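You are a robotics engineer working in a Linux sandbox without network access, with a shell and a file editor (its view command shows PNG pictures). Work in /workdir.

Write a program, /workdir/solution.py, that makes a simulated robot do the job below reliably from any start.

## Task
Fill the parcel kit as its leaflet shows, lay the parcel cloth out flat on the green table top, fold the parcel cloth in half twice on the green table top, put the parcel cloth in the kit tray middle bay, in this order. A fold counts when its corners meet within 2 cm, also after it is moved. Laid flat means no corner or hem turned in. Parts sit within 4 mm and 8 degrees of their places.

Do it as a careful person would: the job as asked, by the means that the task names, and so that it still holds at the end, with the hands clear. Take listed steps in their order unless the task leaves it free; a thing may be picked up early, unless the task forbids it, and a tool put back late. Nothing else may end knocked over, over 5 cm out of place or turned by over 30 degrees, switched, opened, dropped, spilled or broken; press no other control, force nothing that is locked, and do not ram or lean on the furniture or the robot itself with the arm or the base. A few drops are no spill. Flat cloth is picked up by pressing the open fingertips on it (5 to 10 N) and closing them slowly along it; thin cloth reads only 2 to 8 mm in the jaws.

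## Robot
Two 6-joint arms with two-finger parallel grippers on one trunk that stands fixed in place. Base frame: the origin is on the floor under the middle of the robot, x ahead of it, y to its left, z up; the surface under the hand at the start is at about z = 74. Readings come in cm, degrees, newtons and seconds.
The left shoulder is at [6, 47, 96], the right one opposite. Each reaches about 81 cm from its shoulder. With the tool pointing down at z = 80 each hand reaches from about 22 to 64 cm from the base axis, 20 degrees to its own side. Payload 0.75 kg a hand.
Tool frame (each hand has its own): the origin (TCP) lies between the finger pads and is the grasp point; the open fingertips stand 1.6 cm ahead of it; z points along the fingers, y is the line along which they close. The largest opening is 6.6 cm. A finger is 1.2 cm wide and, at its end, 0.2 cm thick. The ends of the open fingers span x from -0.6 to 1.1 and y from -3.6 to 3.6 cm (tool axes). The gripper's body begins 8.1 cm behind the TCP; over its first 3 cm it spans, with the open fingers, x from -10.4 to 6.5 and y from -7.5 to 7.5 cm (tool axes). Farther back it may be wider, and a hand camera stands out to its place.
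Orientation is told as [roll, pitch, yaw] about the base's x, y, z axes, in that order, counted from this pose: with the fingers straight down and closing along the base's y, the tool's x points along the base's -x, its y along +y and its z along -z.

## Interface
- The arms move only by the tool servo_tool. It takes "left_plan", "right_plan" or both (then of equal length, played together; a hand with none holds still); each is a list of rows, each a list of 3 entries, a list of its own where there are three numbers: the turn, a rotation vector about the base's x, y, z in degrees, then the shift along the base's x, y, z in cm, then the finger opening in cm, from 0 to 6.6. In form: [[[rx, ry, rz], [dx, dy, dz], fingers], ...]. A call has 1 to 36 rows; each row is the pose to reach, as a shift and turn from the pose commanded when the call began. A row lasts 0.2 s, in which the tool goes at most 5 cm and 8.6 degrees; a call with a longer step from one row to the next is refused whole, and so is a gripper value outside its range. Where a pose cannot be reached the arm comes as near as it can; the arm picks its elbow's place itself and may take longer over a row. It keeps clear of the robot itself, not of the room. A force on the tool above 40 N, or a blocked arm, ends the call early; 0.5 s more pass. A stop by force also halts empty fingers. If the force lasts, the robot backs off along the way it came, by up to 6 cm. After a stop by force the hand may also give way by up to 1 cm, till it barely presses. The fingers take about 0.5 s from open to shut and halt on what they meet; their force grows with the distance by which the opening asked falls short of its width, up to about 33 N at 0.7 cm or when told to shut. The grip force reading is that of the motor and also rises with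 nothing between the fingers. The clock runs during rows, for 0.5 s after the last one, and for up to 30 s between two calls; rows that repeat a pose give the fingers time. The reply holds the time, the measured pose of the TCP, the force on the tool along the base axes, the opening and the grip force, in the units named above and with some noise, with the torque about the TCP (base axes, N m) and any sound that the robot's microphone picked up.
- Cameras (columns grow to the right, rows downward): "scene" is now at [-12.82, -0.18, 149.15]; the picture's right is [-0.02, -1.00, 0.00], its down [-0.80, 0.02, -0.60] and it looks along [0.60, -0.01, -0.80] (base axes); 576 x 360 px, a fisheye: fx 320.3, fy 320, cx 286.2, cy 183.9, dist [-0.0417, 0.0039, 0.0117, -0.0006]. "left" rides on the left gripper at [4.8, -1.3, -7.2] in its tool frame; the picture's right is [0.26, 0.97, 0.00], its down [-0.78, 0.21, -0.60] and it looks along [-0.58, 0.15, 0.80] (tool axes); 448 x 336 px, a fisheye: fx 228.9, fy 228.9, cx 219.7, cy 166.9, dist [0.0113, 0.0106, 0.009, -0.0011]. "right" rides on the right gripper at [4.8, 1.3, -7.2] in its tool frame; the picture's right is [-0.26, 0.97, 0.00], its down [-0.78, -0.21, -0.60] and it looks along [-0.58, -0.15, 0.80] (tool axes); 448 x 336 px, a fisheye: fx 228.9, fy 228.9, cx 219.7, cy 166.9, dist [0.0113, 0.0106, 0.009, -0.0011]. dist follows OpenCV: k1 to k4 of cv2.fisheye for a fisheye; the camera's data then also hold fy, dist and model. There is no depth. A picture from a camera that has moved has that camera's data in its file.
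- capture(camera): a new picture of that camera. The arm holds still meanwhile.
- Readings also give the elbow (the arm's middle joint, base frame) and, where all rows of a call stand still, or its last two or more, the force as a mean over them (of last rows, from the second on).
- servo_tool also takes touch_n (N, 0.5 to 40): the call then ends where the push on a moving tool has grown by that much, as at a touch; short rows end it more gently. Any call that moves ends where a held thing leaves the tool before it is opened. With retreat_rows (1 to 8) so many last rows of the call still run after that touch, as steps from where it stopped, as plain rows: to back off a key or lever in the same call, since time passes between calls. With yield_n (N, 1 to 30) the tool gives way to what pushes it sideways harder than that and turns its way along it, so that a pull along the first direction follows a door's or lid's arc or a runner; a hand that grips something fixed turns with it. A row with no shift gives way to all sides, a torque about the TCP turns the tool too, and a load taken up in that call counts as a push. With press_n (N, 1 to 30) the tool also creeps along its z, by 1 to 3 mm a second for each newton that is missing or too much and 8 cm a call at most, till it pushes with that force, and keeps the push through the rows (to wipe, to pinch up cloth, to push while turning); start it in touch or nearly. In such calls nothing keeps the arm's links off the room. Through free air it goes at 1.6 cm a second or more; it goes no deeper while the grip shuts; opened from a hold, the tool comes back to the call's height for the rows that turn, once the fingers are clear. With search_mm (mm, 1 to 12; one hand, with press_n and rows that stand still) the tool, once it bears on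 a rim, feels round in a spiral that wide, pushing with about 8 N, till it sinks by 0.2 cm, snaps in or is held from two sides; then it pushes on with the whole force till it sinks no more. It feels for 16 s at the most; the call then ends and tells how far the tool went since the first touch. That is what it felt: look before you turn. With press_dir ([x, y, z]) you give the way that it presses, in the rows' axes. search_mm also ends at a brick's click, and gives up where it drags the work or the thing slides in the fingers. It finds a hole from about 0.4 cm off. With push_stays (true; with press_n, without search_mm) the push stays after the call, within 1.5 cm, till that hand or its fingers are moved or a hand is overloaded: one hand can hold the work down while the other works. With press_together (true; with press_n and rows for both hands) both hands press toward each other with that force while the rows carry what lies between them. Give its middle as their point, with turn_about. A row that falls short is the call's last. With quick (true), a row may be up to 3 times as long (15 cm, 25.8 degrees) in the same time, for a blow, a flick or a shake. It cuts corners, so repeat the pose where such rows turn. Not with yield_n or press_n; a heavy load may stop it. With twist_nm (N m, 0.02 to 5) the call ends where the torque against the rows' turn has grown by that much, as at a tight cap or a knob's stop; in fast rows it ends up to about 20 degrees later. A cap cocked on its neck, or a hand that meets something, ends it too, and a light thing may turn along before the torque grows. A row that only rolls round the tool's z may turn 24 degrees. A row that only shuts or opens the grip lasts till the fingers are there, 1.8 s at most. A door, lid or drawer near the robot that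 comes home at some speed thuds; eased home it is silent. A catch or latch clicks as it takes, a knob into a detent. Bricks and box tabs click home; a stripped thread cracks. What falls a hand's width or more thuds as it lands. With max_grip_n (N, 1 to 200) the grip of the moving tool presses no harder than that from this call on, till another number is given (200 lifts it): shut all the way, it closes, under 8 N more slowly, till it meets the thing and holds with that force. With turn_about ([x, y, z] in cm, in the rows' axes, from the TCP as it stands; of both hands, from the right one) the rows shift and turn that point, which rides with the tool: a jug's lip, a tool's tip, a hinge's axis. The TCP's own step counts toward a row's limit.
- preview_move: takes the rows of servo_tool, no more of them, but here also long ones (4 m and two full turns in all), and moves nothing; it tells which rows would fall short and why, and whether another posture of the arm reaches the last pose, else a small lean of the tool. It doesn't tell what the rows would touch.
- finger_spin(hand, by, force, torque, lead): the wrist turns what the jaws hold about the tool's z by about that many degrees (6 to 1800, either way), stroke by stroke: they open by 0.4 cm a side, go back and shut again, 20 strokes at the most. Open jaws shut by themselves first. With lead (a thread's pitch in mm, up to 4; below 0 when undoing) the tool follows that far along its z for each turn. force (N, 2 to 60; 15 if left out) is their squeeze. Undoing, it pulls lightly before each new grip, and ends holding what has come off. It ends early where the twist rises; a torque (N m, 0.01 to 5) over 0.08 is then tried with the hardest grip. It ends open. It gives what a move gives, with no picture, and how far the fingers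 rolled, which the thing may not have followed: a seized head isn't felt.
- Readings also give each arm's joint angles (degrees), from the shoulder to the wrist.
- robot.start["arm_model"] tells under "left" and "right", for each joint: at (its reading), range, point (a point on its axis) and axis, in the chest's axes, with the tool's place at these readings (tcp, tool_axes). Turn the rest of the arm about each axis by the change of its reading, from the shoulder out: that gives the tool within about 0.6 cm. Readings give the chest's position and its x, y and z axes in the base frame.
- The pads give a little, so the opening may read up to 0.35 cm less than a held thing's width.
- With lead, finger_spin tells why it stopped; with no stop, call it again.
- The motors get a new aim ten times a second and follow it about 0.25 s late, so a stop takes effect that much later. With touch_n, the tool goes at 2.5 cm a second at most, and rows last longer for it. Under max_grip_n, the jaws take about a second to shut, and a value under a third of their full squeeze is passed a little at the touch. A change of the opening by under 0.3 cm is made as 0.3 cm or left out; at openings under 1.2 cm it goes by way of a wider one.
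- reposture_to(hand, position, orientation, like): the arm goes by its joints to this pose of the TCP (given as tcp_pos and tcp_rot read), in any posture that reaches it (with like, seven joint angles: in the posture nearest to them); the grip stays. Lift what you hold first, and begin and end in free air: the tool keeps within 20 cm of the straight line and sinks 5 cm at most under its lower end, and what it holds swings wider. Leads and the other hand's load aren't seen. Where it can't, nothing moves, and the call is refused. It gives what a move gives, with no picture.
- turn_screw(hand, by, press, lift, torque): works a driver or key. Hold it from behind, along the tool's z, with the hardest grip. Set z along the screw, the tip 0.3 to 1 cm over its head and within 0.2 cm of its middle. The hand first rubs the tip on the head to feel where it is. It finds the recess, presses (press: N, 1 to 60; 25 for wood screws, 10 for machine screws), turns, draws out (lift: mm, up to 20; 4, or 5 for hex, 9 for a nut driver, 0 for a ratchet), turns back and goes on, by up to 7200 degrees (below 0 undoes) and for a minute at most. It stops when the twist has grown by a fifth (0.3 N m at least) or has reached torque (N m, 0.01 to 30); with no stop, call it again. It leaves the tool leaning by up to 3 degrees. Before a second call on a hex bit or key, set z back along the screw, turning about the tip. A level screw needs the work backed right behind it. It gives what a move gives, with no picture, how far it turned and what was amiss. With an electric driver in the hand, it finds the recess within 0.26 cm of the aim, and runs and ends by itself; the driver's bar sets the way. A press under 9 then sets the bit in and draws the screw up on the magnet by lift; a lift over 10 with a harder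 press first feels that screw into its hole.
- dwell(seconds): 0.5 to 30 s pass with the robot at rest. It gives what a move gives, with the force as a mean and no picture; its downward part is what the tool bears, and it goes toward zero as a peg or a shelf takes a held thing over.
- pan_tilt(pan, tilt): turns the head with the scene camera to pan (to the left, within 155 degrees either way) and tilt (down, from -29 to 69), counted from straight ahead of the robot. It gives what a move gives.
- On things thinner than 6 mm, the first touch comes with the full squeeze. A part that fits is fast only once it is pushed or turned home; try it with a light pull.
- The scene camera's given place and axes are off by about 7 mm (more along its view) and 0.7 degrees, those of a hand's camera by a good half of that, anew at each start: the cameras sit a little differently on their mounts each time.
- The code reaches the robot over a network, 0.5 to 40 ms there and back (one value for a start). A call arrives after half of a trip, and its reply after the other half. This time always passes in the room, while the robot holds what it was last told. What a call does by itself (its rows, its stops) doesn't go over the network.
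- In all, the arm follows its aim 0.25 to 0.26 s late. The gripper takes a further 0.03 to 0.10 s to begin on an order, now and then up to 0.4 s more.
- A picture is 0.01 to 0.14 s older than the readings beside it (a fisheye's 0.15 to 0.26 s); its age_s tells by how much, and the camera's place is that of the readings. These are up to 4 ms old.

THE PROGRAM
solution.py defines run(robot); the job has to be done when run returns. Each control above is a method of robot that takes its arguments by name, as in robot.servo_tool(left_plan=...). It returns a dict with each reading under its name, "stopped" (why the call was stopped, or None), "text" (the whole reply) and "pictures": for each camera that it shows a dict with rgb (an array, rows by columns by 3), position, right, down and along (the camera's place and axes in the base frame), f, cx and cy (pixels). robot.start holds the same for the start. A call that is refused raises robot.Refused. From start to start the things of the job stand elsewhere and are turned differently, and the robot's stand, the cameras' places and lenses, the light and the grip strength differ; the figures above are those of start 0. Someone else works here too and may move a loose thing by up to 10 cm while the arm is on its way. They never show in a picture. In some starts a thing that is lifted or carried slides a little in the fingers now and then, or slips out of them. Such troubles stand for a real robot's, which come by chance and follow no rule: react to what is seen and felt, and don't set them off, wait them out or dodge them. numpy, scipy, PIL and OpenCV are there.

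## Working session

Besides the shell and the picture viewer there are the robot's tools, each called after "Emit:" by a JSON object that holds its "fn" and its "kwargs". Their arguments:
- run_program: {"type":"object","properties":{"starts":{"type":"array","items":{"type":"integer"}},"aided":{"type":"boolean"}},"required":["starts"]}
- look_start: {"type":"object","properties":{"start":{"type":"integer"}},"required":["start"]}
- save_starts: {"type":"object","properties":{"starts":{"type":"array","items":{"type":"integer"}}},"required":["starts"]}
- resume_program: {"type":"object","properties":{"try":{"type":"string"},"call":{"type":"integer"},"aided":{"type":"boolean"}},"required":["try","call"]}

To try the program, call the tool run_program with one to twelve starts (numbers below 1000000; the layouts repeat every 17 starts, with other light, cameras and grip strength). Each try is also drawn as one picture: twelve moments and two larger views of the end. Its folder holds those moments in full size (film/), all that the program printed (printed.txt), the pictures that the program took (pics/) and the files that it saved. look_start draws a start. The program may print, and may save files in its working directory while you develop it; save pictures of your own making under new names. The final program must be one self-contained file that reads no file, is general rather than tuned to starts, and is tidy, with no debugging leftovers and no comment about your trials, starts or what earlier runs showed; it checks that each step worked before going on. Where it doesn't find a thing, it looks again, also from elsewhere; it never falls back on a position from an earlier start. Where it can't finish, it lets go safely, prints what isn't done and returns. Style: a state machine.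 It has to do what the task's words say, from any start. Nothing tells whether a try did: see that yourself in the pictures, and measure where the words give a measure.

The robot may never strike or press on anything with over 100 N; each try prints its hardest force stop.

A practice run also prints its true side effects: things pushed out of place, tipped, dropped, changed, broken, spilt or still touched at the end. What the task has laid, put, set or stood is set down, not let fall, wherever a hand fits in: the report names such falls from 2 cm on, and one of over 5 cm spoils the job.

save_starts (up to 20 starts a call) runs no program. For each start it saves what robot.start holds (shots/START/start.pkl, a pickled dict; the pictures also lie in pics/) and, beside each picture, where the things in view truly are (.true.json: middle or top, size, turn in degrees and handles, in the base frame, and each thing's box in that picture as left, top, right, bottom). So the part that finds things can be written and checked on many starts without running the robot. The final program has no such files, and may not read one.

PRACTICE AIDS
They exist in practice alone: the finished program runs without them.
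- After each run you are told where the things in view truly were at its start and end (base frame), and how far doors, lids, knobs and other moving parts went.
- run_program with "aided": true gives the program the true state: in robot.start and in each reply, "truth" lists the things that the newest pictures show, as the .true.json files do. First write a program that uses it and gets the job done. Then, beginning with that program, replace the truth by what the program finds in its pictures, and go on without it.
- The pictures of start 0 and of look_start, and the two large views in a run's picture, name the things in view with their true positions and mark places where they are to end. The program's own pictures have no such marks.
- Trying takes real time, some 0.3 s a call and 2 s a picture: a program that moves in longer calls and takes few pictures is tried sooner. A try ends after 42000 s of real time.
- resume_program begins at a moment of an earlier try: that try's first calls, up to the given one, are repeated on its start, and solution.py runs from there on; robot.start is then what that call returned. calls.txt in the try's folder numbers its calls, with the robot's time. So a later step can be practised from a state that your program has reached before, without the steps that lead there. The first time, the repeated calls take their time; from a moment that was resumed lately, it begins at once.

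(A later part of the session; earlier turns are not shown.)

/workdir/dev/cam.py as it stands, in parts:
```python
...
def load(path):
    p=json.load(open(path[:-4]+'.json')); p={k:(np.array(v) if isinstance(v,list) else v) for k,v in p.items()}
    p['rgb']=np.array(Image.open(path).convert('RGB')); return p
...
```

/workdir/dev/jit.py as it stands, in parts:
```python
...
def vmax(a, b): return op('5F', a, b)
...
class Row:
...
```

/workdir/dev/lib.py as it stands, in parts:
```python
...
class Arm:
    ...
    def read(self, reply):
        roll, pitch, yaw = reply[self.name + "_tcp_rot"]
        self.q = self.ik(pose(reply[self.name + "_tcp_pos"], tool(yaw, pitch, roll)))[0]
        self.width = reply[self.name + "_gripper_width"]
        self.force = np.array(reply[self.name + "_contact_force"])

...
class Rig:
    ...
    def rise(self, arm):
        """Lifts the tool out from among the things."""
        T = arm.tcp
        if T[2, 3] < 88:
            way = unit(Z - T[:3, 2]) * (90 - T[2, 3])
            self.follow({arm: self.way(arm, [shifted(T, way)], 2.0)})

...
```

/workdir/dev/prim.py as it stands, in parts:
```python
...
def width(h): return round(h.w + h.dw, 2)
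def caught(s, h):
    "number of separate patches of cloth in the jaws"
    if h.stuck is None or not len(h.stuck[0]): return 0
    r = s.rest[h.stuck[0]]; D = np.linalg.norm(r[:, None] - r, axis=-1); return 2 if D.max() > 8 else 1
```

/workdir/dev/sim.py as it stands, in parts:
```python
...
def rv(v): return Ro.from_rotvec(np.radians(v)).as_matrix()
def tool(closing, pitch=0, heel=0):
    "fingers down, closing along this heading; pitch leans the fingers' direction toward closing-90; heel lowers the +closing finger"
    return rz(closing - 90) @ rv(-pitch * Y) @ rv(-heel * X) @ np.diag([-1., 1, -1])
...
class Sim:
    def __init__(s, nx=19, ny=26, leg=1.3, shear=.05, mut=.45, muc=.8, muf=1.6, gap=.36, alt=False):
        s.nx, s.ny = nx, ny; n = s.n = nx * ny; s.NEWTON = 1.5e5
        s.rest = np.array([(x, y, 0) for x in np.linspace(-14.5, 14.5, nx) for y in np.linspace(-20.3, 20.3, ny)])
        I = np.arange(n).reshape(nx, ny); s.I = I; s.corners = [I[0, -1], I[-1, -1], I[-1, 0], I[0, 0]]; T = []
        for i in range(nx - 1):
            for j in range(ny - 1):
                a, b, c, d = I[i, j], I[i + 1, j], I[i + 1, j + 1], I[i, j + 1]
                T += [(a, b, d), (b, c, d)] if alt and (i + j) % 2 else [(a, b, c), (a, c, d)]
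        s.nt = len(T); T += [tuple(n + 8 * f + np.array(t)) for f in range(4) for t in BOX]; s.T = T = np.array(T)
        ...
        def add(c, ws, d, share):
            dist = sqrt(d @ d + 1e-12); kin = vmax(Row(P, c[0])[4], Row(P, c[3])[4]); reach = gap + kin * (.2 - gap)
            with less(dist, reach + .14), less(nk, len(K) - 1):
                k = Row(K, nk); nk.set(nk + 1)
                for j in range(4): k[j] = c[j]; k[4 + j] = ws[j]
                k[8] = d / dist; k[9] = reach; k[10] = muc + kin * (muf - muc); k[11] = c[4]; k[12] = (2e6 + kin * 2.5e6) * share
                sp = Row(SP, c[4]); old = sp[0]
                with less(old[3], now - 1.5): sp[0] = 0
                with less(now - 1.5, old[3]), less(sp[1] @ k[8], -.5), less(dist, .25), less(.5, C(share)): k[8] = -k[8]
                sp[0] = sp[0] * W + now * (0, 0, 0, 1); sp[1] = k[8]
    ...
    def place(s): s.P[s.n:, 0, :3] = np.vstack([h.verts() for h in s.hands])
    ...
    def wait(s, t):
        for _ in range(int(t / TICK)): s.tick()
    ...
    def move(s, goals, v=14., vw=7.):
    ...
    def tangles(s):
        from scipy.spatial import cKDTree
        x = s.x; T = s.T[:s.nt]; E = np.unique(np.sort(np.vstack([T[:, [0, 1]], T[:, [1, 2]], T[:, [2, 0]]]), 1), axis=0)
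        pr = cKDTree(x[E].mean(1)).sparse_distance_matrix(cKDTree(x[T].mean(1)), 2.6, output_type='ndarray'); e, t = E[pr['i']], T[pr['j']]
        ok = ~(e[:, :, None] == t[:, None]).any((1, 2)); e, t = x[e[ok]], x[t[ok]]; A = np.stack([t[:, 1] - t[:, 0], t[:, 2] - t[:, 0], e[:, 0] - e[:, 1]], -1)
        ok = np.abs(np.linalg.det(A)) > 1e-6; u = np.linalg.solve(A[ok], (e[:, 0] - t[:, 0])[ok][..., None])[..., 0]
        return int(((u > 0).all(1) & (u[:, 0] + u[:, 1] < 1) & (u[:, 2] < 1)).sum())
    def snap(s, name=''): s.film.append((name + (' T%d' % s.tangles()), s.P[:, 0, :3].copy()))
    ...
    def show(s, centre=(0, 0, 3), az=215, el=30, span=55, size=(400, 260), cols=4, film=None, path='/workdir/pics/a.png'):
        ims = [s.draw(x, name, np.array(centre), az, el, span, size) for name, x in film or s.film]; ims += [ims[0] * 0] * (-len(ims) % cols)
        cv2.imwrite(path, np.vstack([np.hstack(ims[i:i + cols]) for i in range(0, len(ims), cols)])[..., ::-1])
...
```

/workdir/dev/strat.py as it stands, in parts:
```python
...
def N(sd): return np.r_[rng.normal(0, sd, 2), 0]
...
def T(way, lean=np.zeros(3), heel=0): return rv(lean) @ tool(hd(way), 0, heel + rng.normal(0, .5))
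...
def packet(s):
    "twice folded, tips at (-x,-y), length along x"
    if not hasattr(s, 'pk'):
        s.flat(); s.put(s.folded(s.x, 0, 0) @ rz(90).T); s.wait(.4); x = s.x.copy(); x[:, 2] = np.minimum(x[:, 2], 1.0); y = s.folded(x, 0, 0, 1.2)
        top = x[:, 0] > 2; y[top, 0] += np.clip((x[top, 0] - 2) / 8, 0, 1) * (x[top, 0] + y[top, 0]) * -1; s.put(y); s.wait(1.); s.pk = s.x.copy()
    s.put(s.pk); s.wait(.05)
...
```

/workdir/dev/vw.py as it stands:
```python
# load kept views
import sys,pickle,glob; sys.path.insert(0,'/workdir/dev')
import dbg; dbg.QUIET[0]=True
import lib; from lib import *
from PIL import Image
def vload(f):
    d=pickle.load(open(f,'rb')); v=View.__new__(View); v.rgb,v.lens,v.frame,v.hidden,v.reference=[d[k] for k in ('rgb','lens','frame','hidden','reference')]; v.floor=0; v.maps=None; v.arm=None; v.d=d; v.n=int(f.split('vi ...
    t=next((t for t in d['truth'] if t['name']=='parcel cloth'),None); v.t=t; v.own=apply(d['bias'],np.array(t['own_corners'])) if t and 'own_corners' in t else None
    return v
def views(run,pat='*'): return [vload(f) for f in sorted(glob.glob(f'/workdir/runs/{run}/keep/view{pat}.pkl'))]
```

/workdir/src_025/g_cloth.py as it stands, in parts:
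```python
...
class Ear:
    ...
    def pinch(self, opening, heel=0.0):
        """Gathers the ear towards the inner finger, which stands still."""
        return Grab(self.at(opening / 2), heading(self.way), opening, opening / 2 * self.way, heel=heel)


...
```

View /workdir/pics/a.png

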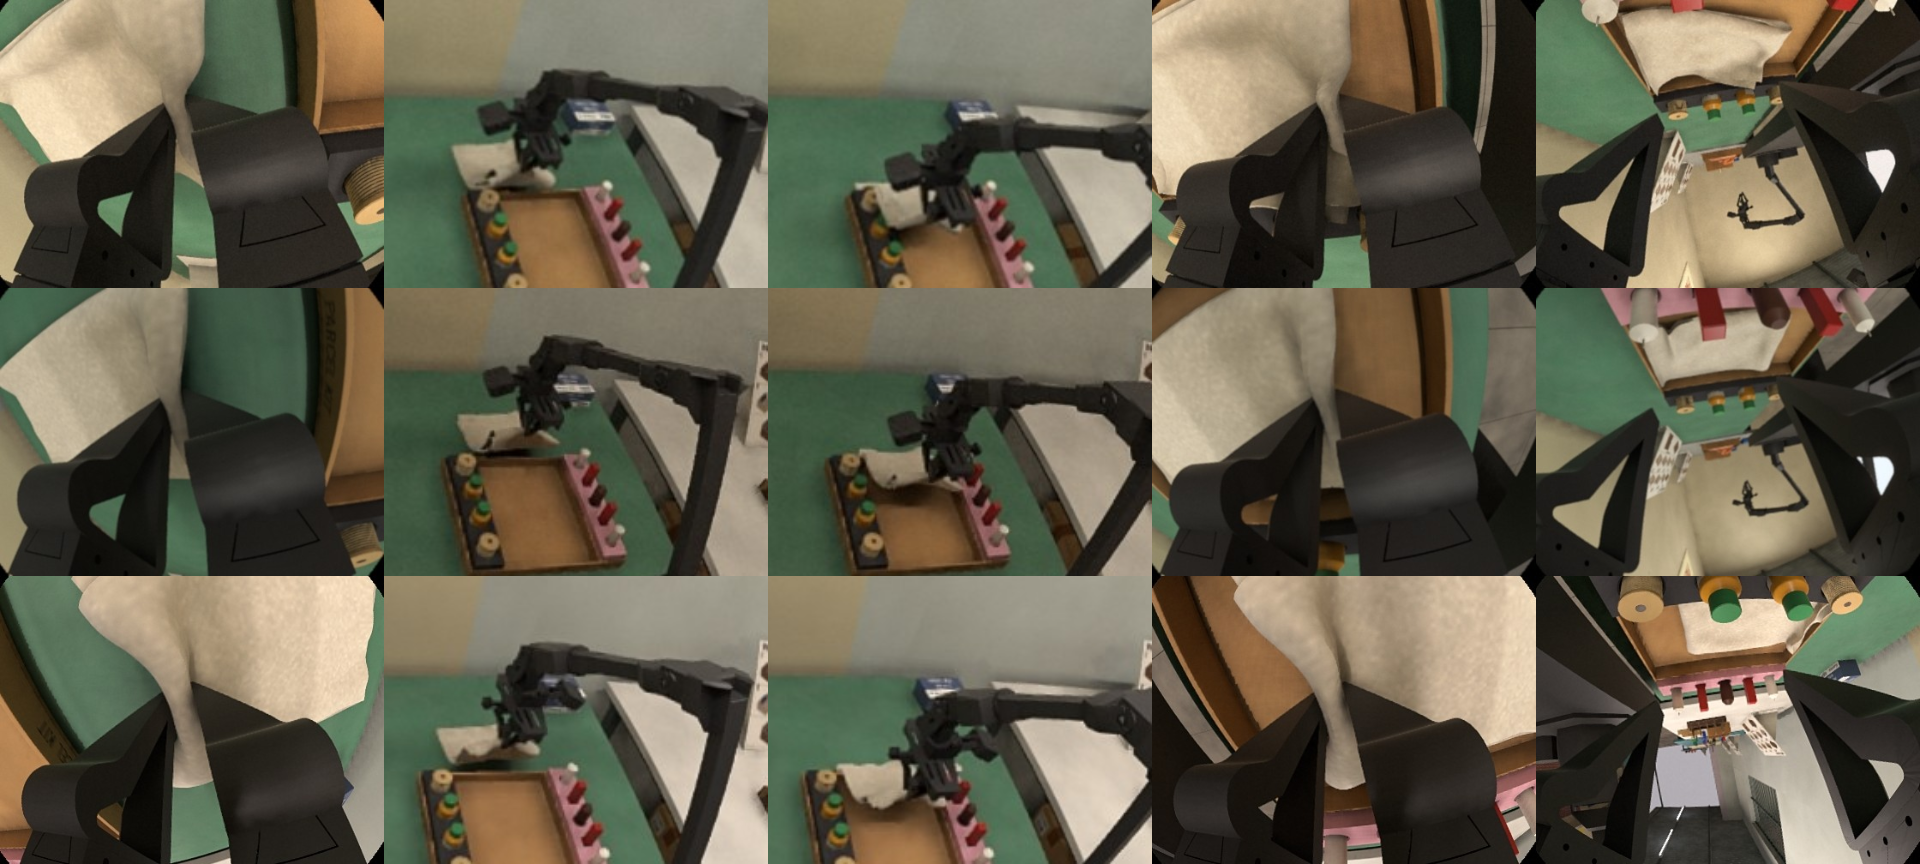

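```bash
cd /workdir/dev; python3 - <<'E'
s=open('sim.py').read()
if 'muw' not in s:
    s=s.replace("muf=1.6, gap=.36","muf=1.6, muw=.45, gap=.36")
    s=s.replace("k[10] = muc + kin * (muf - muc);","k[10] = muc + kin * (muf - muc) + vmax(Row(P, c[0])[8][3], Row(P, c[3])[8][3]) * (muw - muf);")
    open('sim.py','w').write(s)
E
cat > tow.py <<'E'
from strat import *
def wall(s, x, H=3.0, th=.5):
    "left hand becomes a wall whose outer face is at x"
    def box(x0, x1, top): return [(a, b, top) for a, b in ((x0, -30), (x1, -30), (x1, 30), (x0, 30))] + [(a, b, -1) for a, b in ((x0, -30), (x1, -30), (x1, 30), (x0, 30))]
    V = np.array(box(x + .1, x + th - .1, H - .1) + box(x + 25.1, x + 25.4, H - .1), float); s.L.verts = lambda: V; s.P[s.n:s.n + 16, 8, 3] = 1; s.place()
def rel(s, order):
    c = s.c[order]; return -(c[:, 0] - c[0, 0])          # protrusion of each layer beyond the bottom one
def grasp(s, w=5.0, depth=4.1, y=0):
    packet(s); s.order = np.argsort(s.c[:, 2]); h = s.R; mid = (s.x.max(0) + s.x.min(0)) / 2; near = np.abs(s.x[:, 1] - mid[1]) < 2; edge = s.x[near, 0].max(); s.edge = edge; s.r0 = rel(s, s.order)
    p = np.array([edge + .9 - w / 2, mid[1] + y, 0]) + N(.15); wall(s, edge + 4.65)
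    pinch(s, {h: (p, T(-X, heel=-9), w, -w / 2 * X)}, 9, .75, 2.5); return s.x.copy()
def tow(s, way, v=8., verbose=False):
    "way: (x from the wall's outer face, z, lean toward the tow direction)"
    h = s.R; R0 = tool(180); x0 = s.edge + 4.65; y = h.p[1]; out = []
    for k, (x, z, lean) in enumerate(way):
        s.move({h: (np.array([x0 + x, y, z]), rv(-lean * Y) @ R0)}, v); s.snap('%g %g' % (x, z))
        if verbose: print(x, z, (rel(s, s.order) - s.r0).round(1), (s.c[s.order, 0] - x0).round(1), s.c[s.order, 2].round(1))
    s.move({h: (h.p + 1.2 * X + .3 * Z, None, 3.)}, 3, 5); rise(s, [h]); s.wait(.3); s.snap('up')
    return (rel(s, s.order) - s.r0).round(1), s.c[s.order, 2].round(1), round(s.c[:, 0].min() - x0, 1)
PRESENT = [(-7.25, 6, 0), (-.25, 9, 0), (5.75, 10.5, 0), (11.75, 9.5, 0), (16.75, 5, 0), (19.8, 1.6, 0)]
if __name__ == '__main__':
    t = time.time(); s = Sim(nx=21, ny=29); grasp(s); s.snap('pinched'); print(time.time() - t, s.r0.round(1), s.c[s.order].round(1), width(s.R), caught(s, s.R), np.ptp(s.pk, axis=0))
    print(tow(s, PRESENT, verbose=True), time.time() - t); s.show(centre=(s.edge + 4, -7, 3), az=270, el=8, span=50, size=(480, 200))
E
python3 tow.py
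```

```text
18.806304693222046 [-0.   1.2  1.   0.4] [[-20.5 -15.9   0.2]
 [-21.6 -15.4   0.5]
 [-21.4 -15.5   0.9]
 [-20.5 -15.6   1.3]] 1.44 2 [21.30714674 16.45971025  3.10175531]
-7.25 6 [ 0.   0.   0.  -0.4] [-22.3 -23.5 -23.3 -22.3] [0.2 0.5 0.9 1.3]
-0.25 9 [ 0.   0.   0.  -0.4] [-13.  -14.2 -14.  -13.1] [0.2 0.5 0.9 1.3]
5.75 10.5 [ 0.   0.   0.1 -0.4] [-7.1 -8.3 -8.1 -7.1] [0.2 0.5 0.9 1.3]
11.75 9.5 [ 0.  -0.3 -0.1  0.1] [-2.2 -3.1 -3.1 -2.7] [0.2 0.1 0.7 2.3]
16.75 5 [ 0.  -0.5 -0.3 -0.3] [1.3 0.6 0.7 1.2] [0.2 1.1 1.4 1.6]
19.8 1.6 [ 0.  -0.3 -0.2 -1. ] [2.5 1.7 1.8 3.2] [0.2 0.5 0.9 1.2]
(array([ 0. , -0.3, -0.1, -0.7]), array([0.2, 0.5, 0.9, 1.2]), np.float64(1.8)) 54.895477533340454
```

View /workdir/pics/a.png

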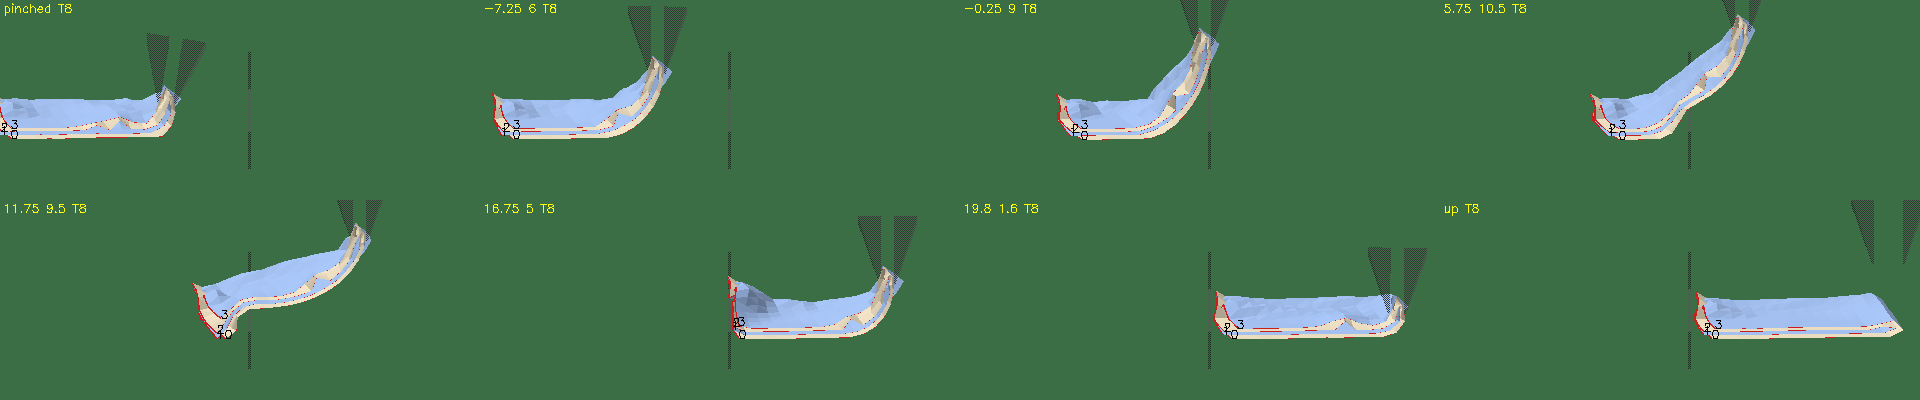

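```bash
cd /workdir; python3 - <<'E'
import cv2,glob,numpy as np
rows=[]
for pat in ('s-taken-right','s-landed-right'):
    ims=[]
    for s in (125,132,123,127):
        d=f'runs/029_start{s}/dbg/'
        f=sorted(glob.glob(d+'*'+pat+'*'))[-1]; im=cv2.imread(f)
        ims.append(cv2.resize(im,(480,360)))
    rows.append(np.hstack(ims))
cv2.imwrite('pics/a.png',np.vstack(rows))
E
for s in 123 124 125 126 127 129 132 133; do echo == $s; awk '/stow way/{p=1} p&&/(level|stroked|stow way)/{print substr($0,1,230)} /s-taken/{p=0}' runs/029_start$s/log.txt | head -3; done
```

```text
== 123
[464 921] stow way [ 56.49 -50.61] 0.61 (P(60.47 -50.65 75.79|x -94.2|z 0.080 -0.006 -0.997) P(32.10 -52.54 77.40|x -89.4|z 0.000 0.000 -1.000))
[472 935] level ((right 0.40 table -0.08 rise 0.23))
[475 941] stroked (([-0.23  0.04  0.11] [-8.4  1.2 10.3] 0.99))
== 124
[556 1060] stow way [ 49.97 -40.6 ] 1.89 (P(53.95 -40.21 75.87|x -90.3|z 0.081 0.069 -0.994) P(26.72 -41.75 77.40|x -89.7|z 0.000 0.000 -1.000))
[564 1072] level ((right 0.40 table 0.01 rise -0.01))
[567 1078] stroked (([-0.2  -0.04 -0.18] [-4.6  0.   7. ] 0.90))
== 125
[497 1002] stow way [ 56.57 -41.85] 0.24 (P(60.55 -42.02 75.79|x 91.2|z 0.080 0.002 -0.997) P(31.78 -43.08 77.40|x 91.0|z 0.000 0.000 -1.000))
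[504 1013] level ((right 0.40 table 0.01 rise 0.29))
[507 1029] stroked (([ 0.11 -0.05  0.08] [-4.9 -0.7  9.1] 0.84))
== 126
[506 993] stow way [ 50.13 -36.65] 0.71 (P(54.10 -36.68 75.83|x 90.8|z 0.079 0.070 -0.994) P(26.37 -38.23 77.40|x 90.6|z 0.000 0.000 -1.000))
[515 1008] level ((right 0.40 table -0.54 rise 0.24))
[518 1014] stroked (([0.05 0.2  0.04] [-7.6 -0.8 11.3] 0.82))
== 127
[580 1083] stow way [ 55.32 -42.76] 0.27 (P(59.29 -43.02 75.79|x 89.8|z 0.080 -0.000 -0.997) P(31.06 -43.60 77.40|x 89.5|z 0.000 0.000 -1.000))
[588 1096] level ((right 0.40 table -0.15 rise 0.25))
[591 1102] stroked (([0.14 0.08 0.11] [-7.4  0.  10.3] 0.97))
== 129
[578 1080] stow way [ 50.5  -36.45] 0.56 (P(54.48 -36.63 75.79|x 91.0|z 0.080 0.001 -0.997) P(26.62 -37.70 77.40|x 90.5|z 0.000 0.000 -1.000))
[585 1091] level ((right 0.40 table -0.00 rise 0.28))
[588 1098] stroked (([-0.12  0.04  0.02] [-8.3 -0.4 10.4] 1.08))
== 132
[436 861] stow way [ 51.66 -46.54] 0.33 (P(55.63 -46.64 75.83|x 89.9|z 0.080 0.069 -0.994) P(27.56 -47.83 77.40|x 90.5|z 0.000 0.000 -1.000))
[444 874] level ((right 0.40 table 0.17 rise 0.25))
[447 885] stroked (([-0.03 -0.05  0.11] [-6.4  0.2 10.3] 0.75))
== 133
[437 865] stow way [ 55.27 -42.24] 0.76 (P(59.24 -42.14 75.83|x -89.8|z 0.080 -0.069 -0.994) P(31.24 -42.93 77.40|x -89.7|z 0.000 0.000 -1.000))
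[445 879] level ((right 0.40 table -0.18 rise 0.28))
[448 886] stroked (([-0.09 -0.03 -0.  ] [-6.  -0.1 10.3] 0.93))
```

View /workdir/pics/a.png

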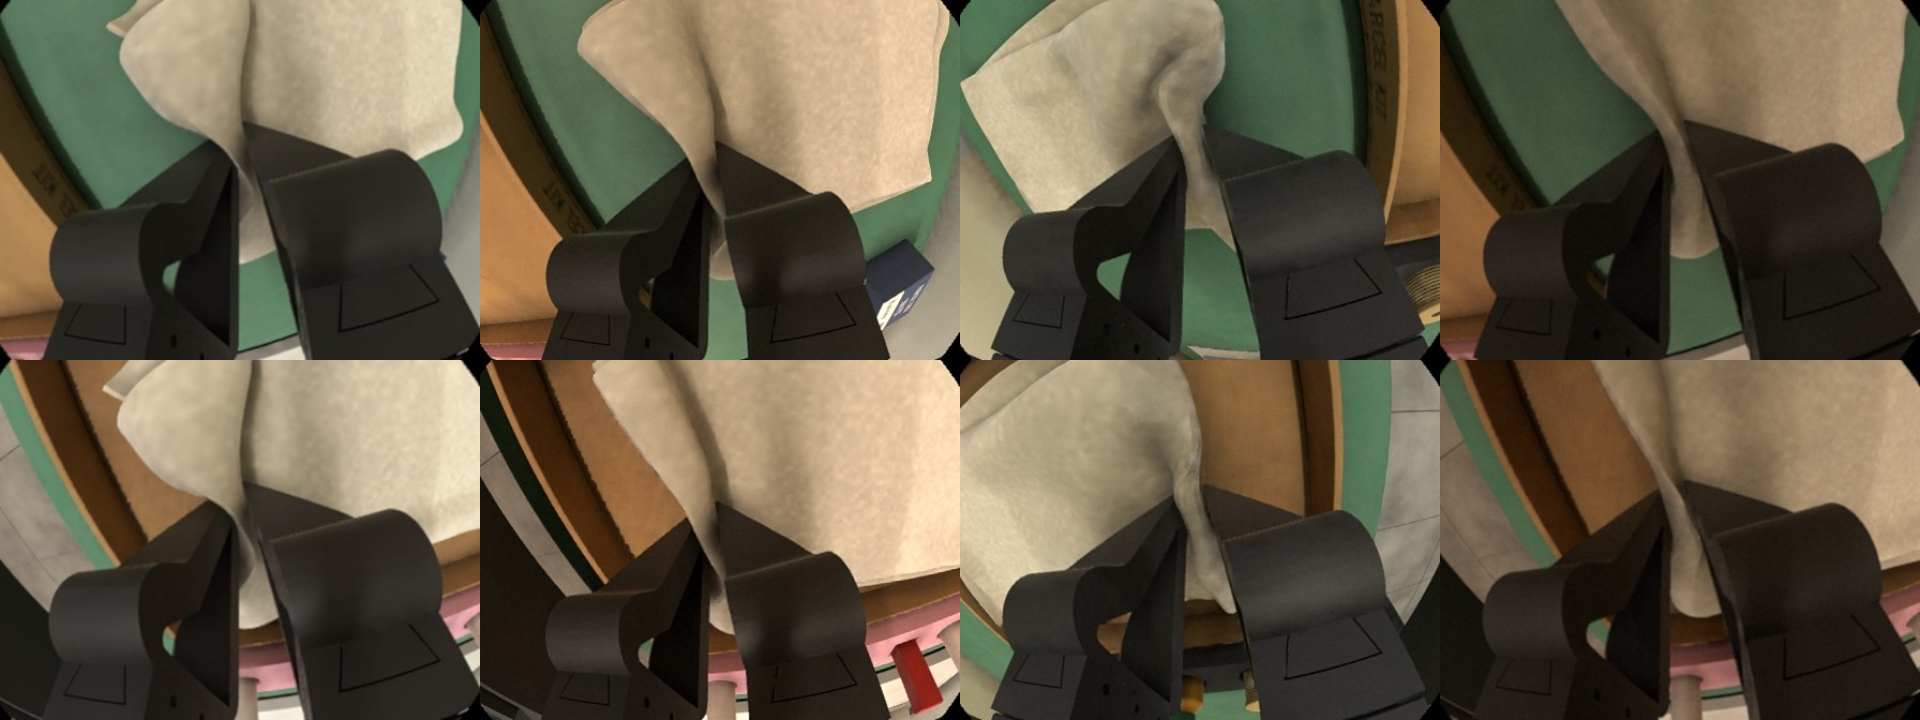

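```bash
cd /workdir/dev; cat > tow2.py <<'E'
from tow import *
import pickle
WAYS = {
 'present': PRESENT,
 'h13': [(-7.25, 6, 0), (-2, 11, 0), (3.5, 13.5, 0), (9, 13.5, 0), (14, 9.5, 0), (17.5, 5, 0), (19.8, 1.6, 0)],
 'h16': [(-7.25, 6, 0), (-4, 12, 0), (0, 16, 0), (6.5, 16.5, 0), (11, 12.5, 0), (15, 8.5, 0), (18.5, 4, 0), (20.3, 1.6, 0)],
 'h18': [(-7.25, 6, 0), (-5, 13, 0), (-2, 18, 0), (4.5, 18.5, 0), (8, 15, 0), (12, 11.5, 0), (16, 7.5, 0), (19, 3.7, 0), (20.8, 1.6, 0)],
}
def job(a):
    name, kw = a; s = Sim(nx=21, ny=29, **kw); grasp(s); s.snap('pinched'); r = tow(s, WAYS[name], v=10.); print(name, kw, s.r0.round(1), width(s.R), r, flush=True)
    return s.film, s.edge
if __name__ == '__main__':
    kw = dict(muc=1.2, leg=1.05, muw=.7)
    with mp.Pool(2) as p: R = p.map(job, [(n, kw) for n in WAYS], 1)
    s = Sim(nx=21, ny=29); film = [f for fs, e in R for f in (fs[-7:-1])]
    s.show(centre=(R[0][1] + 10, -7, 8), az=270, el=8, span=36, size=(320, 220), cols=6, film=film)
E
time python3 tow2.py
```

```text
present {'muc': 1.2, 'leg': 1.05, 'muw': 0.7} [-0.   0.2 -2.1 -2. ] 3.06 (array([ 0. , -0.1,  0. , -0.2]), array([0.2, 0.5, 0.3, 1.2]), np.float64(3.6))
h13 {'muc': 1.2, 'leg': 1.05, 'muw': 0.7} [-0.   0.2 -2.1 -2. ] 3.06 (array([ 0. , -0. , -0.3,  0.5]), array([0.2, 0.5, 0.6, 1. ]), np.float64(3.9))
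h16 {'muc': 1.2, 'leg': 1.05, 'muw': 0.7} [-0.   1.5  0.2  0.5] 3.07 (array([ 0. , -1.7, -1.6, -1.4]), array([0.2, 1.1, 1.2, 1.9]), np.float64(4.3))
h18 {'muc': 1.2, 'leg': 1.05, 'muw': 0.7} [-0.   1.5  0.2  0.5] 3.07 (array([ 0. , -1.6, -1.6, -1.4]), array([0.2, 0.7, 1.2, 1.8]), np.float64(4.7))
real	1m34.551s
user	2m53.594s
sys	0m1.825s
```

View /workdir/pics/a.png

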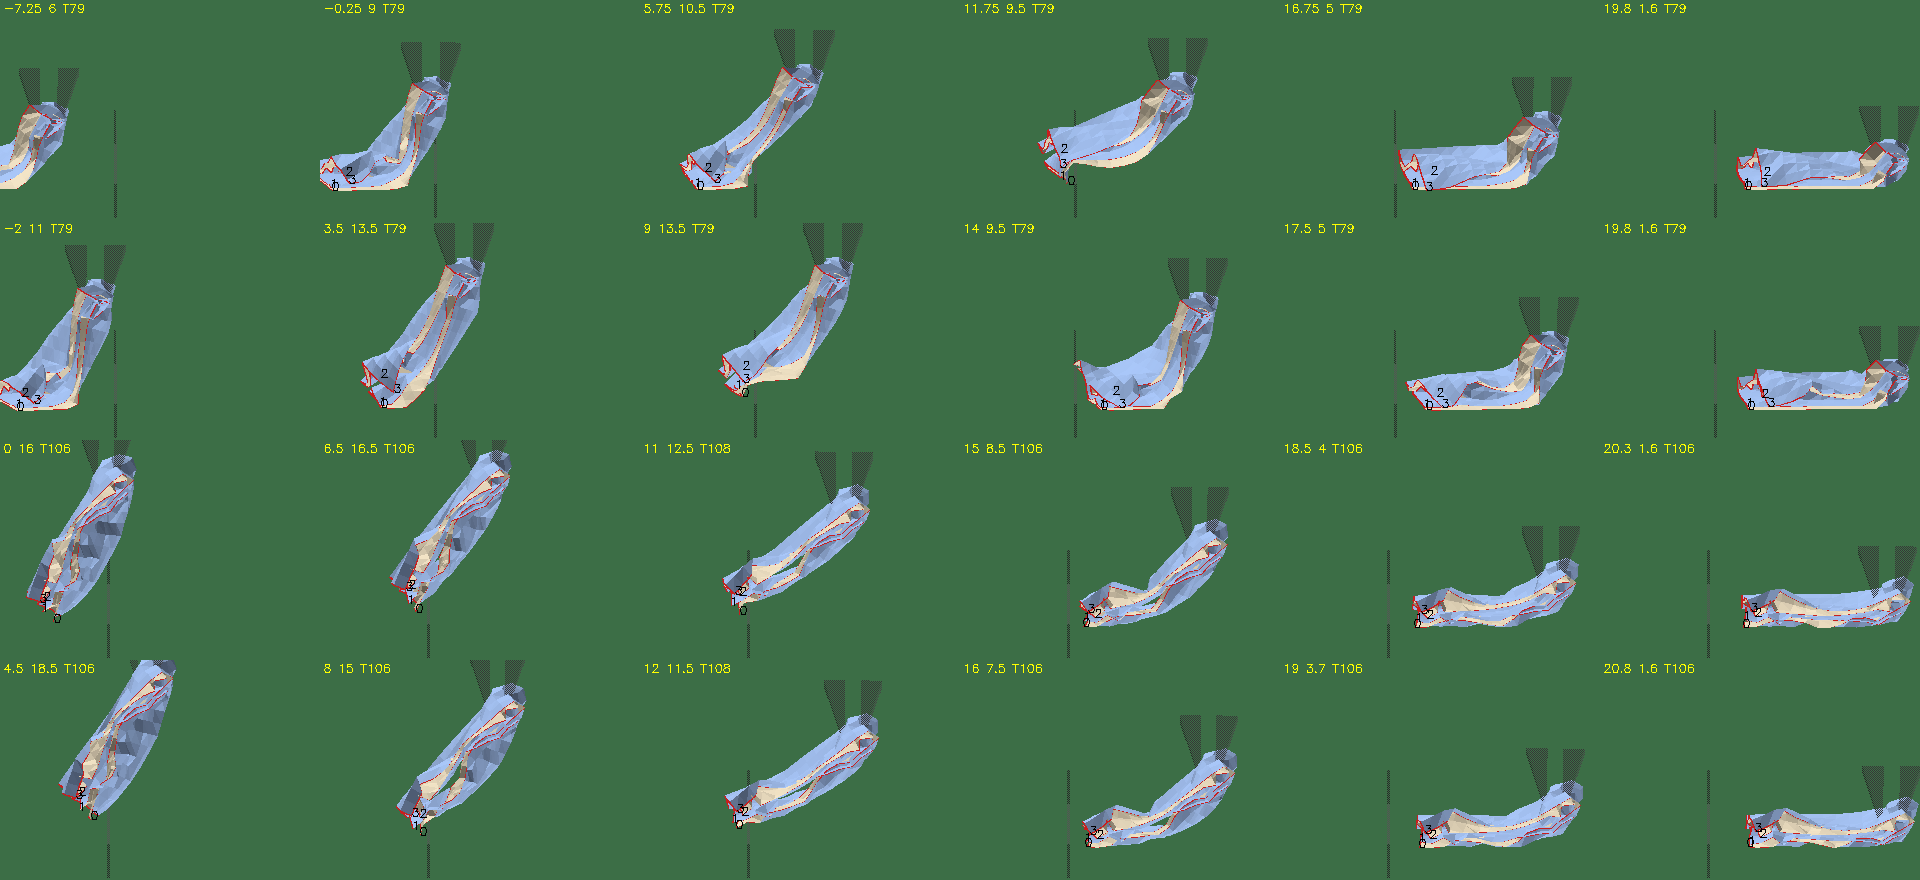

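```bash
cd /workdir/dev; cat > tow3.py <<'E'
from tow2 import *
import os
def clean():
    f = '/tmp/pk_clean.npy'
    if not os.path.exists(f):
        s = Sim(nx=21, ny=29); packet(s); s.put(s.x.copy()); s.wait(.3); np.save(f, s.x); print('packet', s.tangles(), s.c.round(1))
    return np.load(f)
def job(a):
    name, kw = a; s = Sim(nx=21, ny=29, **kw); s.pk = clean(); grasp(s); s.snap('pinched'); r1 = (rel(s, s.order) - s.r0).round(1); r = tow(s, WAYS[name], v=10.); print(name, kw, s.r0.round(1), width(s.R), r1, r, flush=True)
    return s.film, s.edge
if __name__ == '__main__':
    clean(); kw = dict(muc=1.0, muw=.7)
    with mp.Pool(2) as p: R = p.map(job, [(n, kw) for n in WAYS], 1)
    s = Sim(nx=21, ny=29); film = [f for fs, e in R for f in (fs[-7:-1])]
    s.show(centre=(R[0][1] + 10, -7, 8), az=270, el=8, span=36, size=(320, 220), cols=6, film=film)
E
time python3 tow3.py
```

```text
packet 81 [[-20.2 -15.2   0.2]
 [-20.6 -14.9   0.5]
 [-20.4 -15.    0.9]
 [-19.9 -14.4   2.9]]
present {'muc': 1.0, 'muw': 0.7} [-0.   0.3  0.2 -0.3] 3.09 [ 0.  0.  0. -0.] (array([ 0. , -0.6, -0.6, -0.6]), array([0.2, 0.5, 0.9, 2.8]), np.float64(2.4))
h13 {'muc': 1.0, 'muw': 0.7} [-0.   0.3  0.2 -0.3] 3.09 [ 0.  0.  0. -0.] (array([ 0. , -0.6, -0.6, -0.6]), array([0.2, 0.5, 0.9, 2.8]), np.float64(2.4))
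h16 {'muc': 1.0, 'muw': 0.7} [-0.   0.3  0.1 -0.3] 3.09 [ 0.   0.   0.1 -0. ] (array([ 0. , -0.4, -0.3, -0.4]), array([0.2, 0.5, 0.9, 2.8]), np.float64(3.0))
h18 {'muc': 1.0, 'muw': 0.7} [-0.   0.3  0.1 -0.3] 3.09 [ 0.   0.   0.1 -0. ] (array([ 0. , -0.9, -0.4, -0.6]), array([0.2, 0.2, 0.7, 3.4]), np.float64(3.1))
real	1m49.150s
user	3m13.859s
sys	0m2.213s
```

```bash
cd /workdir; for d in runs/01[789]* runs/020* runs/02[3478]* runs/022_start92 runs/029_start124; do echo $d $(stat -c '%w' $d | cut -c9-19) first: $(ls -tr $d/dbg 2>/dev/null | head -1 | xargs -I{} stat -c '%y' $d/dbg/{} | cut -c9-19) last: $(stat -c '%y' $d/log.txt 2>/dev/null | cut -c9-19); done | grep -v -e 017_start6 -e 017_start7[0234]; grep -h -E "did |REAL" runs/029_start124/log.txt | awk '{print $1,$4,$5,$6,$7}' | tail -42 | tr '\n' ';'
```

```text
runs/017_start71 29 07:13:25 first: 29 03:30:43 last: 29 04:35:41
runs/018_start71 29 07:14:00 first: 29 05:36:54 last: 29 05:51:46
runs/019_start71 29 07:14:29 first: 29 05:56:52 last: 29 06:13:20
runs/020_start71 29 07:14:29 first: 29 06:16:25 last: 29 06:32:25
runs/023_start92 29 12:36:03 first: 29 13:08:32 last: 29 13:25:42
runs/024_start92 29 13:55:05 first: 29 13:55:29 last: 29 14:23:22
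runs/022_start92 29 10:35:28 first: 29 10:35:51 last: 29 11:27:15
runs/029_start124 29 19:29:10 first: 29 19:29:37 last: 29 21:01:45
[207 take min 23.85 ;[217 seat min 24.94 ;[224 take min 25.62 ;[230 set down min 26.40;[236 take min 26.96 ;[247 seat min 28.16 ;[254 take min 28.90 ;[261 set down min 29.99;[267 take min 30.55 ;[278 seat min 31.81 ;[284 take min 32.29 ;[295 seat min 33.56 ;[295 take min 33.56 ;[308 inspect min 34.35 ;[320 draw out min 37.91;[330 inspect min 38.51 ;[340 pull min 40.66 ;[350 inspect min 41.27 ;[360 pull min 43.22 ;[370 inspect min 43.88 ;[375 regain min 44.46 ;[389 inspect min 45.54 ;[399 pull min 47.26 ;[409 inspect min 47.94 ;[430 spread min 54.43 ;[440 inspect min 54.98 ;[450 pull min 56.76 ;[460 inspect min 57.41 ;[462 regain min 57.58 ;[475 inspect min 58.56 ;[491 fold min 63.27 ;[495 inspect min 63.48 ;[529 fold over min 70.56;[534 inspect min 70.81 ;[535 stow min 70.87 ;[549 slide min 79.89 ;[555 inspect min 80.27 ;[577 stow min 86.19 ;[589 square min 92.13 ;[591 check min 92.33 ;[592 finish min 92.54 ;[592 MIN 92.54 cpu 121.24;
```

```bash
cd /workdir; ls runs | cut -c1-3 | uniq | tr '\n' ' '; ls dev/tickets; cat dev/t73.py; cat dev/t70.py; cd dev; python3 t73.py 029 "123 124 125 126 127 128 129 130 131 132 133"
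```

```text
002 003 004 005 006 007 008 009 010 011 012 013 014 015 016 017 018 019 020 021 022 023 024 025 026 029 021
022
025
026
029
# flat history: t73.py RUN "starts"
import sys,re,numpy as np
num=lambda t:[float(x) for x in re.findall(r'-?\d+\.\d*',t)]
for s in sys.argv[2].split():
    out=[]; ch=None
    for l in open(f'/workdir/runs/{sys.argv[1]}_start{s}/log.txt'):
        if 'chamfers' in l: ch=num(l.split('chamfers')[1].split(']')[0])
        elif 'XP verdict 0 ' in l:
            v=l.split('verdict 0 ')[1]; f=v.split(' |')[0]; e=np.reshape(num(v.split('worst')[1].split(' z ')[0])[1:],(4,2)); rem=re.findall(r'[a-z ]+',v.split('open')[1].split('(')[1]); last=v.strip()[-6:-1].strip()
            f={'PAT':'PAT','None':'OK','a corner is turned in':'corner','a side is not straight':'side'}.get(f,'size')
            out.append('@%s %s %s ch%.1f %s'%(l[1:].split()[0],last[:1] if last[-1]!='l' else 'p',f,max(ch),'/'.join('%.1f'%x for x in np.hypot(*e.T))))
    print('==',s,' | '.join(out[2:]))
# close-ups of one true corner in the left camera's looks: t70.py RUN corner "start:n,n ..." 
from vw import *
run,k=sys.argv[1],int(sys.argv[2]); tiles=[]
for item in sys.argv[3].split():
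    s,ns=item.split(':'); V=views(f'{run}_start{s}')
    for n in map(int,ns.split(',')):
        vs=[v for v in V if n-7<=v.n<=n and v.own is not None]; c=vs[-1].own[k]
        v=min((v for v in vs if v.sees(c[None])[0]),key=lambda v:norm(v.eye-c))
        g=np.linspace(6,-6,200); P=np.stack(np.meshgrid(g+c[0],g+c[1],[74.15],indexing='ij'),-1)[:,:,0]; u=v.pixel(P).astype(np.float32)
        im=cv2.remap(v.rgb,u[...,0],u[...,1],cv2.INTER_CUBIC); im=np.uint8(np.clip((im-60.)*1.4,0,255)); cv2.circle(im,(100,100),2,(255,0,0),-1); cv2.putText(im,f'{s} {n} z{c[2]-74:.1f}',(2,14),0,.5,(255,255,0),1); tiles.append(im)
tiles+=[0*tiles[0]]*(-len(tiles)%6)
Image.fromarray(np.vstack([np.hstack(tiles[i:i+6]) for i in range(0,len(tiles),6)])).save('/workdir/pics/a.png')
== 123 @338 p size ch11.0 1.5/20.9/0.8/2.2 | @358 p size ch4.6 1.6/11.1/1.4/0.4 | @372 p size ch5.0 0.8/8.7/0.9/1.4 | @386 p OK ch0.4 0.3/0.6/0.3/0.5
== 124 @350 p size ch1.8 1.1/1.3/0.2/5.8 | @370 p side ch0.4 2.5/0.5/0.2/0.4 | @389 p side ch0.3 2.5/0.5/0.2/0.4 | @409 p side ch0.6 2.6/0.5/0.2/0.5 | @440 p size ch0.6 0.7/0.1/0.6/0.1 | @460 p OK ch0.4 0.3/0.5/0.4/0.2 | @475 p OK ch0.4 0.3/0.5/0.4/0.2
== 125 @349 p size ch8.8 0.4/13.8/0.5/0.6 | @363 p size ch2.4 1.3/6.3/1.1/0.4 | @377 p size ch1.6 0.3/3.3/0.8/2.7 | @391 p PAT ch1.7 1.0/2.2/0.8/0.3 | @403 p size ch0.4 1.5/0.3/0.3/0.4 | @417 p OK ch0.3 0.2/0.2/0.4/0.4
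== 126 @380 p size ch9.1 0.7/13.5/0.9/1.3 | @394 p size ch0.6 2.0/0.7/0.6/0.1 | @408 p size ch0.3 0.4/0.4/0.4/2.3 | @422 p OK ch0.4 0.0/0.8/0.1/0.1
== 127 @354 p size ch7.2 6.3/9.5/0.6/4.1 | @371 p side ch4.0 5.8/0.2/0.3/0.3 | @391 p side ch0.8 0.3/0.2/0.4/1.4 | @428 p size ch1.9 0.1/4.6/0.3/0.3 | @448 p size ch1.0 1.6/0.1/1.4/0.4 | @464 p side ch0.5 0.1/0.7/0.6/0.9 | @484 p size ch0.9 0.1/0.2/0.1/0.3 | @501 p OK ch0.5 0.1/0.4/0.6/0.4
== 128 @346 p size ch9.4 0.8/15.6/0.7/1.2 | @360 p size ch2.2 0.4/2.7/5.1/2.3 | @373 p size ch2.4 0.4/6.1/0.5/0.7 | @386 p size ch2.5 1.1/5.3/1.0/0.5 | @399 p size ch2.3 0.4/5.4/0.6/0.8 | @422 p corner ch2.7 0.4/3.6/0.9/3.0 | @436 p size ch2.4 1.8/2.8/1.3/0.7 | @449 p PAT ch1.8 0.4/4.6/0.7/0.7 | @460 p PAT ch1.9 0.4/5.1/0.7/0.7 | @471 p corner ch1.8 0.4/5.1/0.7/0.7 | @485 p corner ch2.4 0.9/3.3/0.6/0.3 | @498 p PAT ch2.0 0.3/4.5/0.6/0.4 | @509 p PAT ch2.1 0.3/4.7/0.6/0.4 | @520 p corner ch2.0 0.3/4.6/0.6/0.4 | @533 p PAT ch2.3 1.0/3.0/0.8/0.4 | @544 p PAT ch2.3 1.0/3.3/0.8/0.4 | @555 p corner ch2.3 1.0/3.3/0.8/0.4
== 129 @439 p size ch11.3 0.8/15.4/0.9/1.5 | @458 p size ch7.8 1.2/10.0/0.9/0.4 | @471 p size ch2.8 0.6/2.3/0.8/2.8 | @484 p side ch0.1 1.2/0.5/0.3/0.6 | @500 p OK ch0.2 0.1/0.1/0.6/0.1
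== 130 @370 p size ch8.3 1.4/16.7/0.7/2.1 | @389 p size ch3.1 1.6/8.7/1.5/0.6 | @405 p size ch2.7 0.7/7.7/0.8/1.3 | @424 p size ch3.7 1.4/6.5/1.0/0.4 | @437 p size ch1.1 0.3/3.1/1.0/2.8 | @473 p size ch1.4 5.0/6.8/6.0/5.6 | @498 p size ch2.4 7.3/7.6/7.6/6.8
== 131 @373 p size ch16.5 1.7/19.1/0.2/1.7 | @387 p size ch3.7 1.0/2.5/4.8/2.9 | @401 p size ch1.8 0.6/3.5/0.9/2.4 | @415 p PAT ch1.6 0.6/2.7/0.5/0.3 | @427 p PAT ch1.4 0.6/2.4/0.5/0.3 | @439 p corner ch1.6 0.6/2.5/0.5/0.3 | @453 p PAT ch1.5 0.1/3.1/0.3/0.2 | @465 p PAT ch1.6 0.1/3.2/0.1/0.2 | @477 p corner ch1.6 0.1/3.0/0.1/0.2 | @491 p PAT ch1.3 0.6/2.3/0.6/0.4 | @503 p PAT ch1.6 0.6/2.7/0.6/0.4 | @515 p corner ch1.5 0.6/2.6/0.6/0.4 | @541 p PAT ch2.0 0.5/3.0/0.8/2.2 | @561 p PAT ch1.7 0.4/3.1/0.4/0.3 | @573 p corner ch1.6 0.4/2.9/0.4/0.3
== 132 @317 p size ch7.4 8.4/6.1/1.2/5.8 | @330 p size ch2.0 9.0/0.4/0.6/0.3 | @343 p size ch0.9 0.3/0.5/0.2/4.1 | @356 p OK ch0.3 0.7/0.6/0.5/0.2
== 133 @334 p size ch10.0 1.9/16.2/0.7/2.4 | @347 p size ch0.4 2.8/0.4/0.1/0.4 | @361 p OK ch0.2 0.2/0.2/0.8/0.1
```

```bash
cd /workdir/dev; python3 t70.py 029 1 "128:346,360,373,399,449,485 131:373,387,401,415,453,491 130:370,389,405,424,437,437 125:349,363,377,391,403,417"
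```

```text
(no output)
```

View /workdir/pics/a.png

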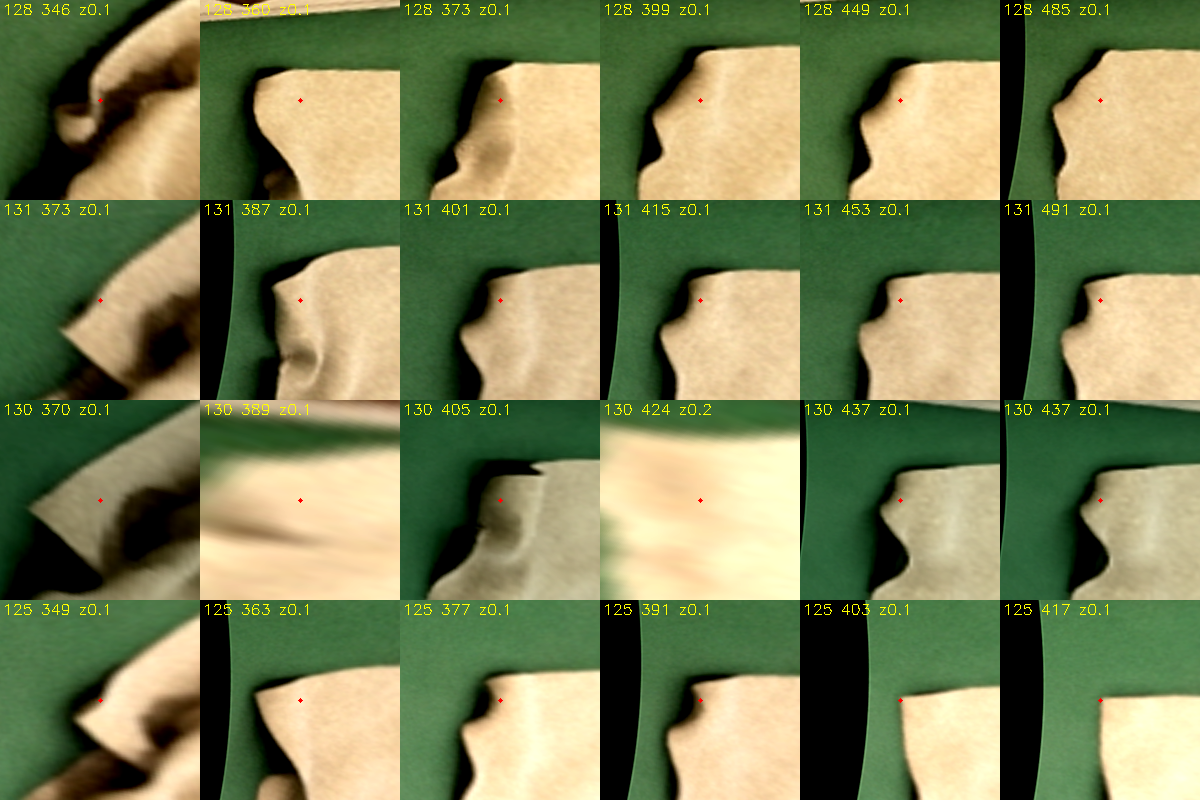

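```bash
cd /workdir; awk '/def untuck/,/return "inspect"/' src_025/h_cloth.py; cd dev; python3 - <<'E'
import re,glob,numpy as np
num=lambda t:[float(x) for x in re.findall(r'-?\d+\.\d*',t)]
for d in sorted(glob.glob('/workdir/runs/025_*')):
    out=[];on=0;last=''
    for l in open(d+'/log.txt'):
        if 'XP verdict 0 ' in l:
            v=l.split('verdict 0 ')[1]; e=np.reshape(num(v.split('worst')[1].split(' z ')[0])[1:],(4,2)); cur='/'.join('%.1f'%x for x in np.hypot(*e.T))
            if on: out.append(f'@{l[1:].split()[0]} {last} -{on}-> {cur}'); on=0
            last=cur
        elif 'did untuck' in l: on='U'
    if out: print(d[-3:],' | '.join(out))
E
```

```text
    def untuck(self):
        """Lifts the cloth behind its worst corner, so that this hangs free, and lays it back trailing."""
        hands, quad = self.hands, self.outline.quad()
        chamfers = self.outline.chamfers(quad)
        tip, inward, depth = quad[chamfers.argmax()], bisectors(quad)[chamfers.argmax()], np.clip(2 * chamfers.max() + 2.5, 5, 9)
        grab, landing = (Grab(tip + share * depth * inward, heading(inward) + 90, 4.5, slack=15) for share in (1, 1.7))
        grab.stops = [*(grab.point + np.array([(0, 1), (0.3, 0.6)]) @ (depth * inward, (depth + 1) * Z)), landing]
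        grab.spins = np.zeros(3)
        for arm in sorted(self.rig.arms, key=lambda arm: hands.ease(arm, grab)):
            cost, plan = hands.plan({arm: grab})
            log('untuck way', arm.name, tip[:2], chamfers, cost)  # DBG
            if plan:
                self.approach({arm: grab}, plan[0])
                hands.take({arm: grab}, plan[0], 0.12)
                hands.lay({arm: landing}, plan[1:])
                self.expected = self.outline.rim[::10]
                return "inspect"
100 @384 1.5/0.4/1.1/11.8 -U-> 1.1/0.3/0.8/19.2 | @415 1.3/0.2/1.1/14.6 -U-> 1.6/0.6/1.3/22.1
103 @416 0.4/2.2/0.6/1.7 -U-> 0.4/7.6/0.5/0.4
```

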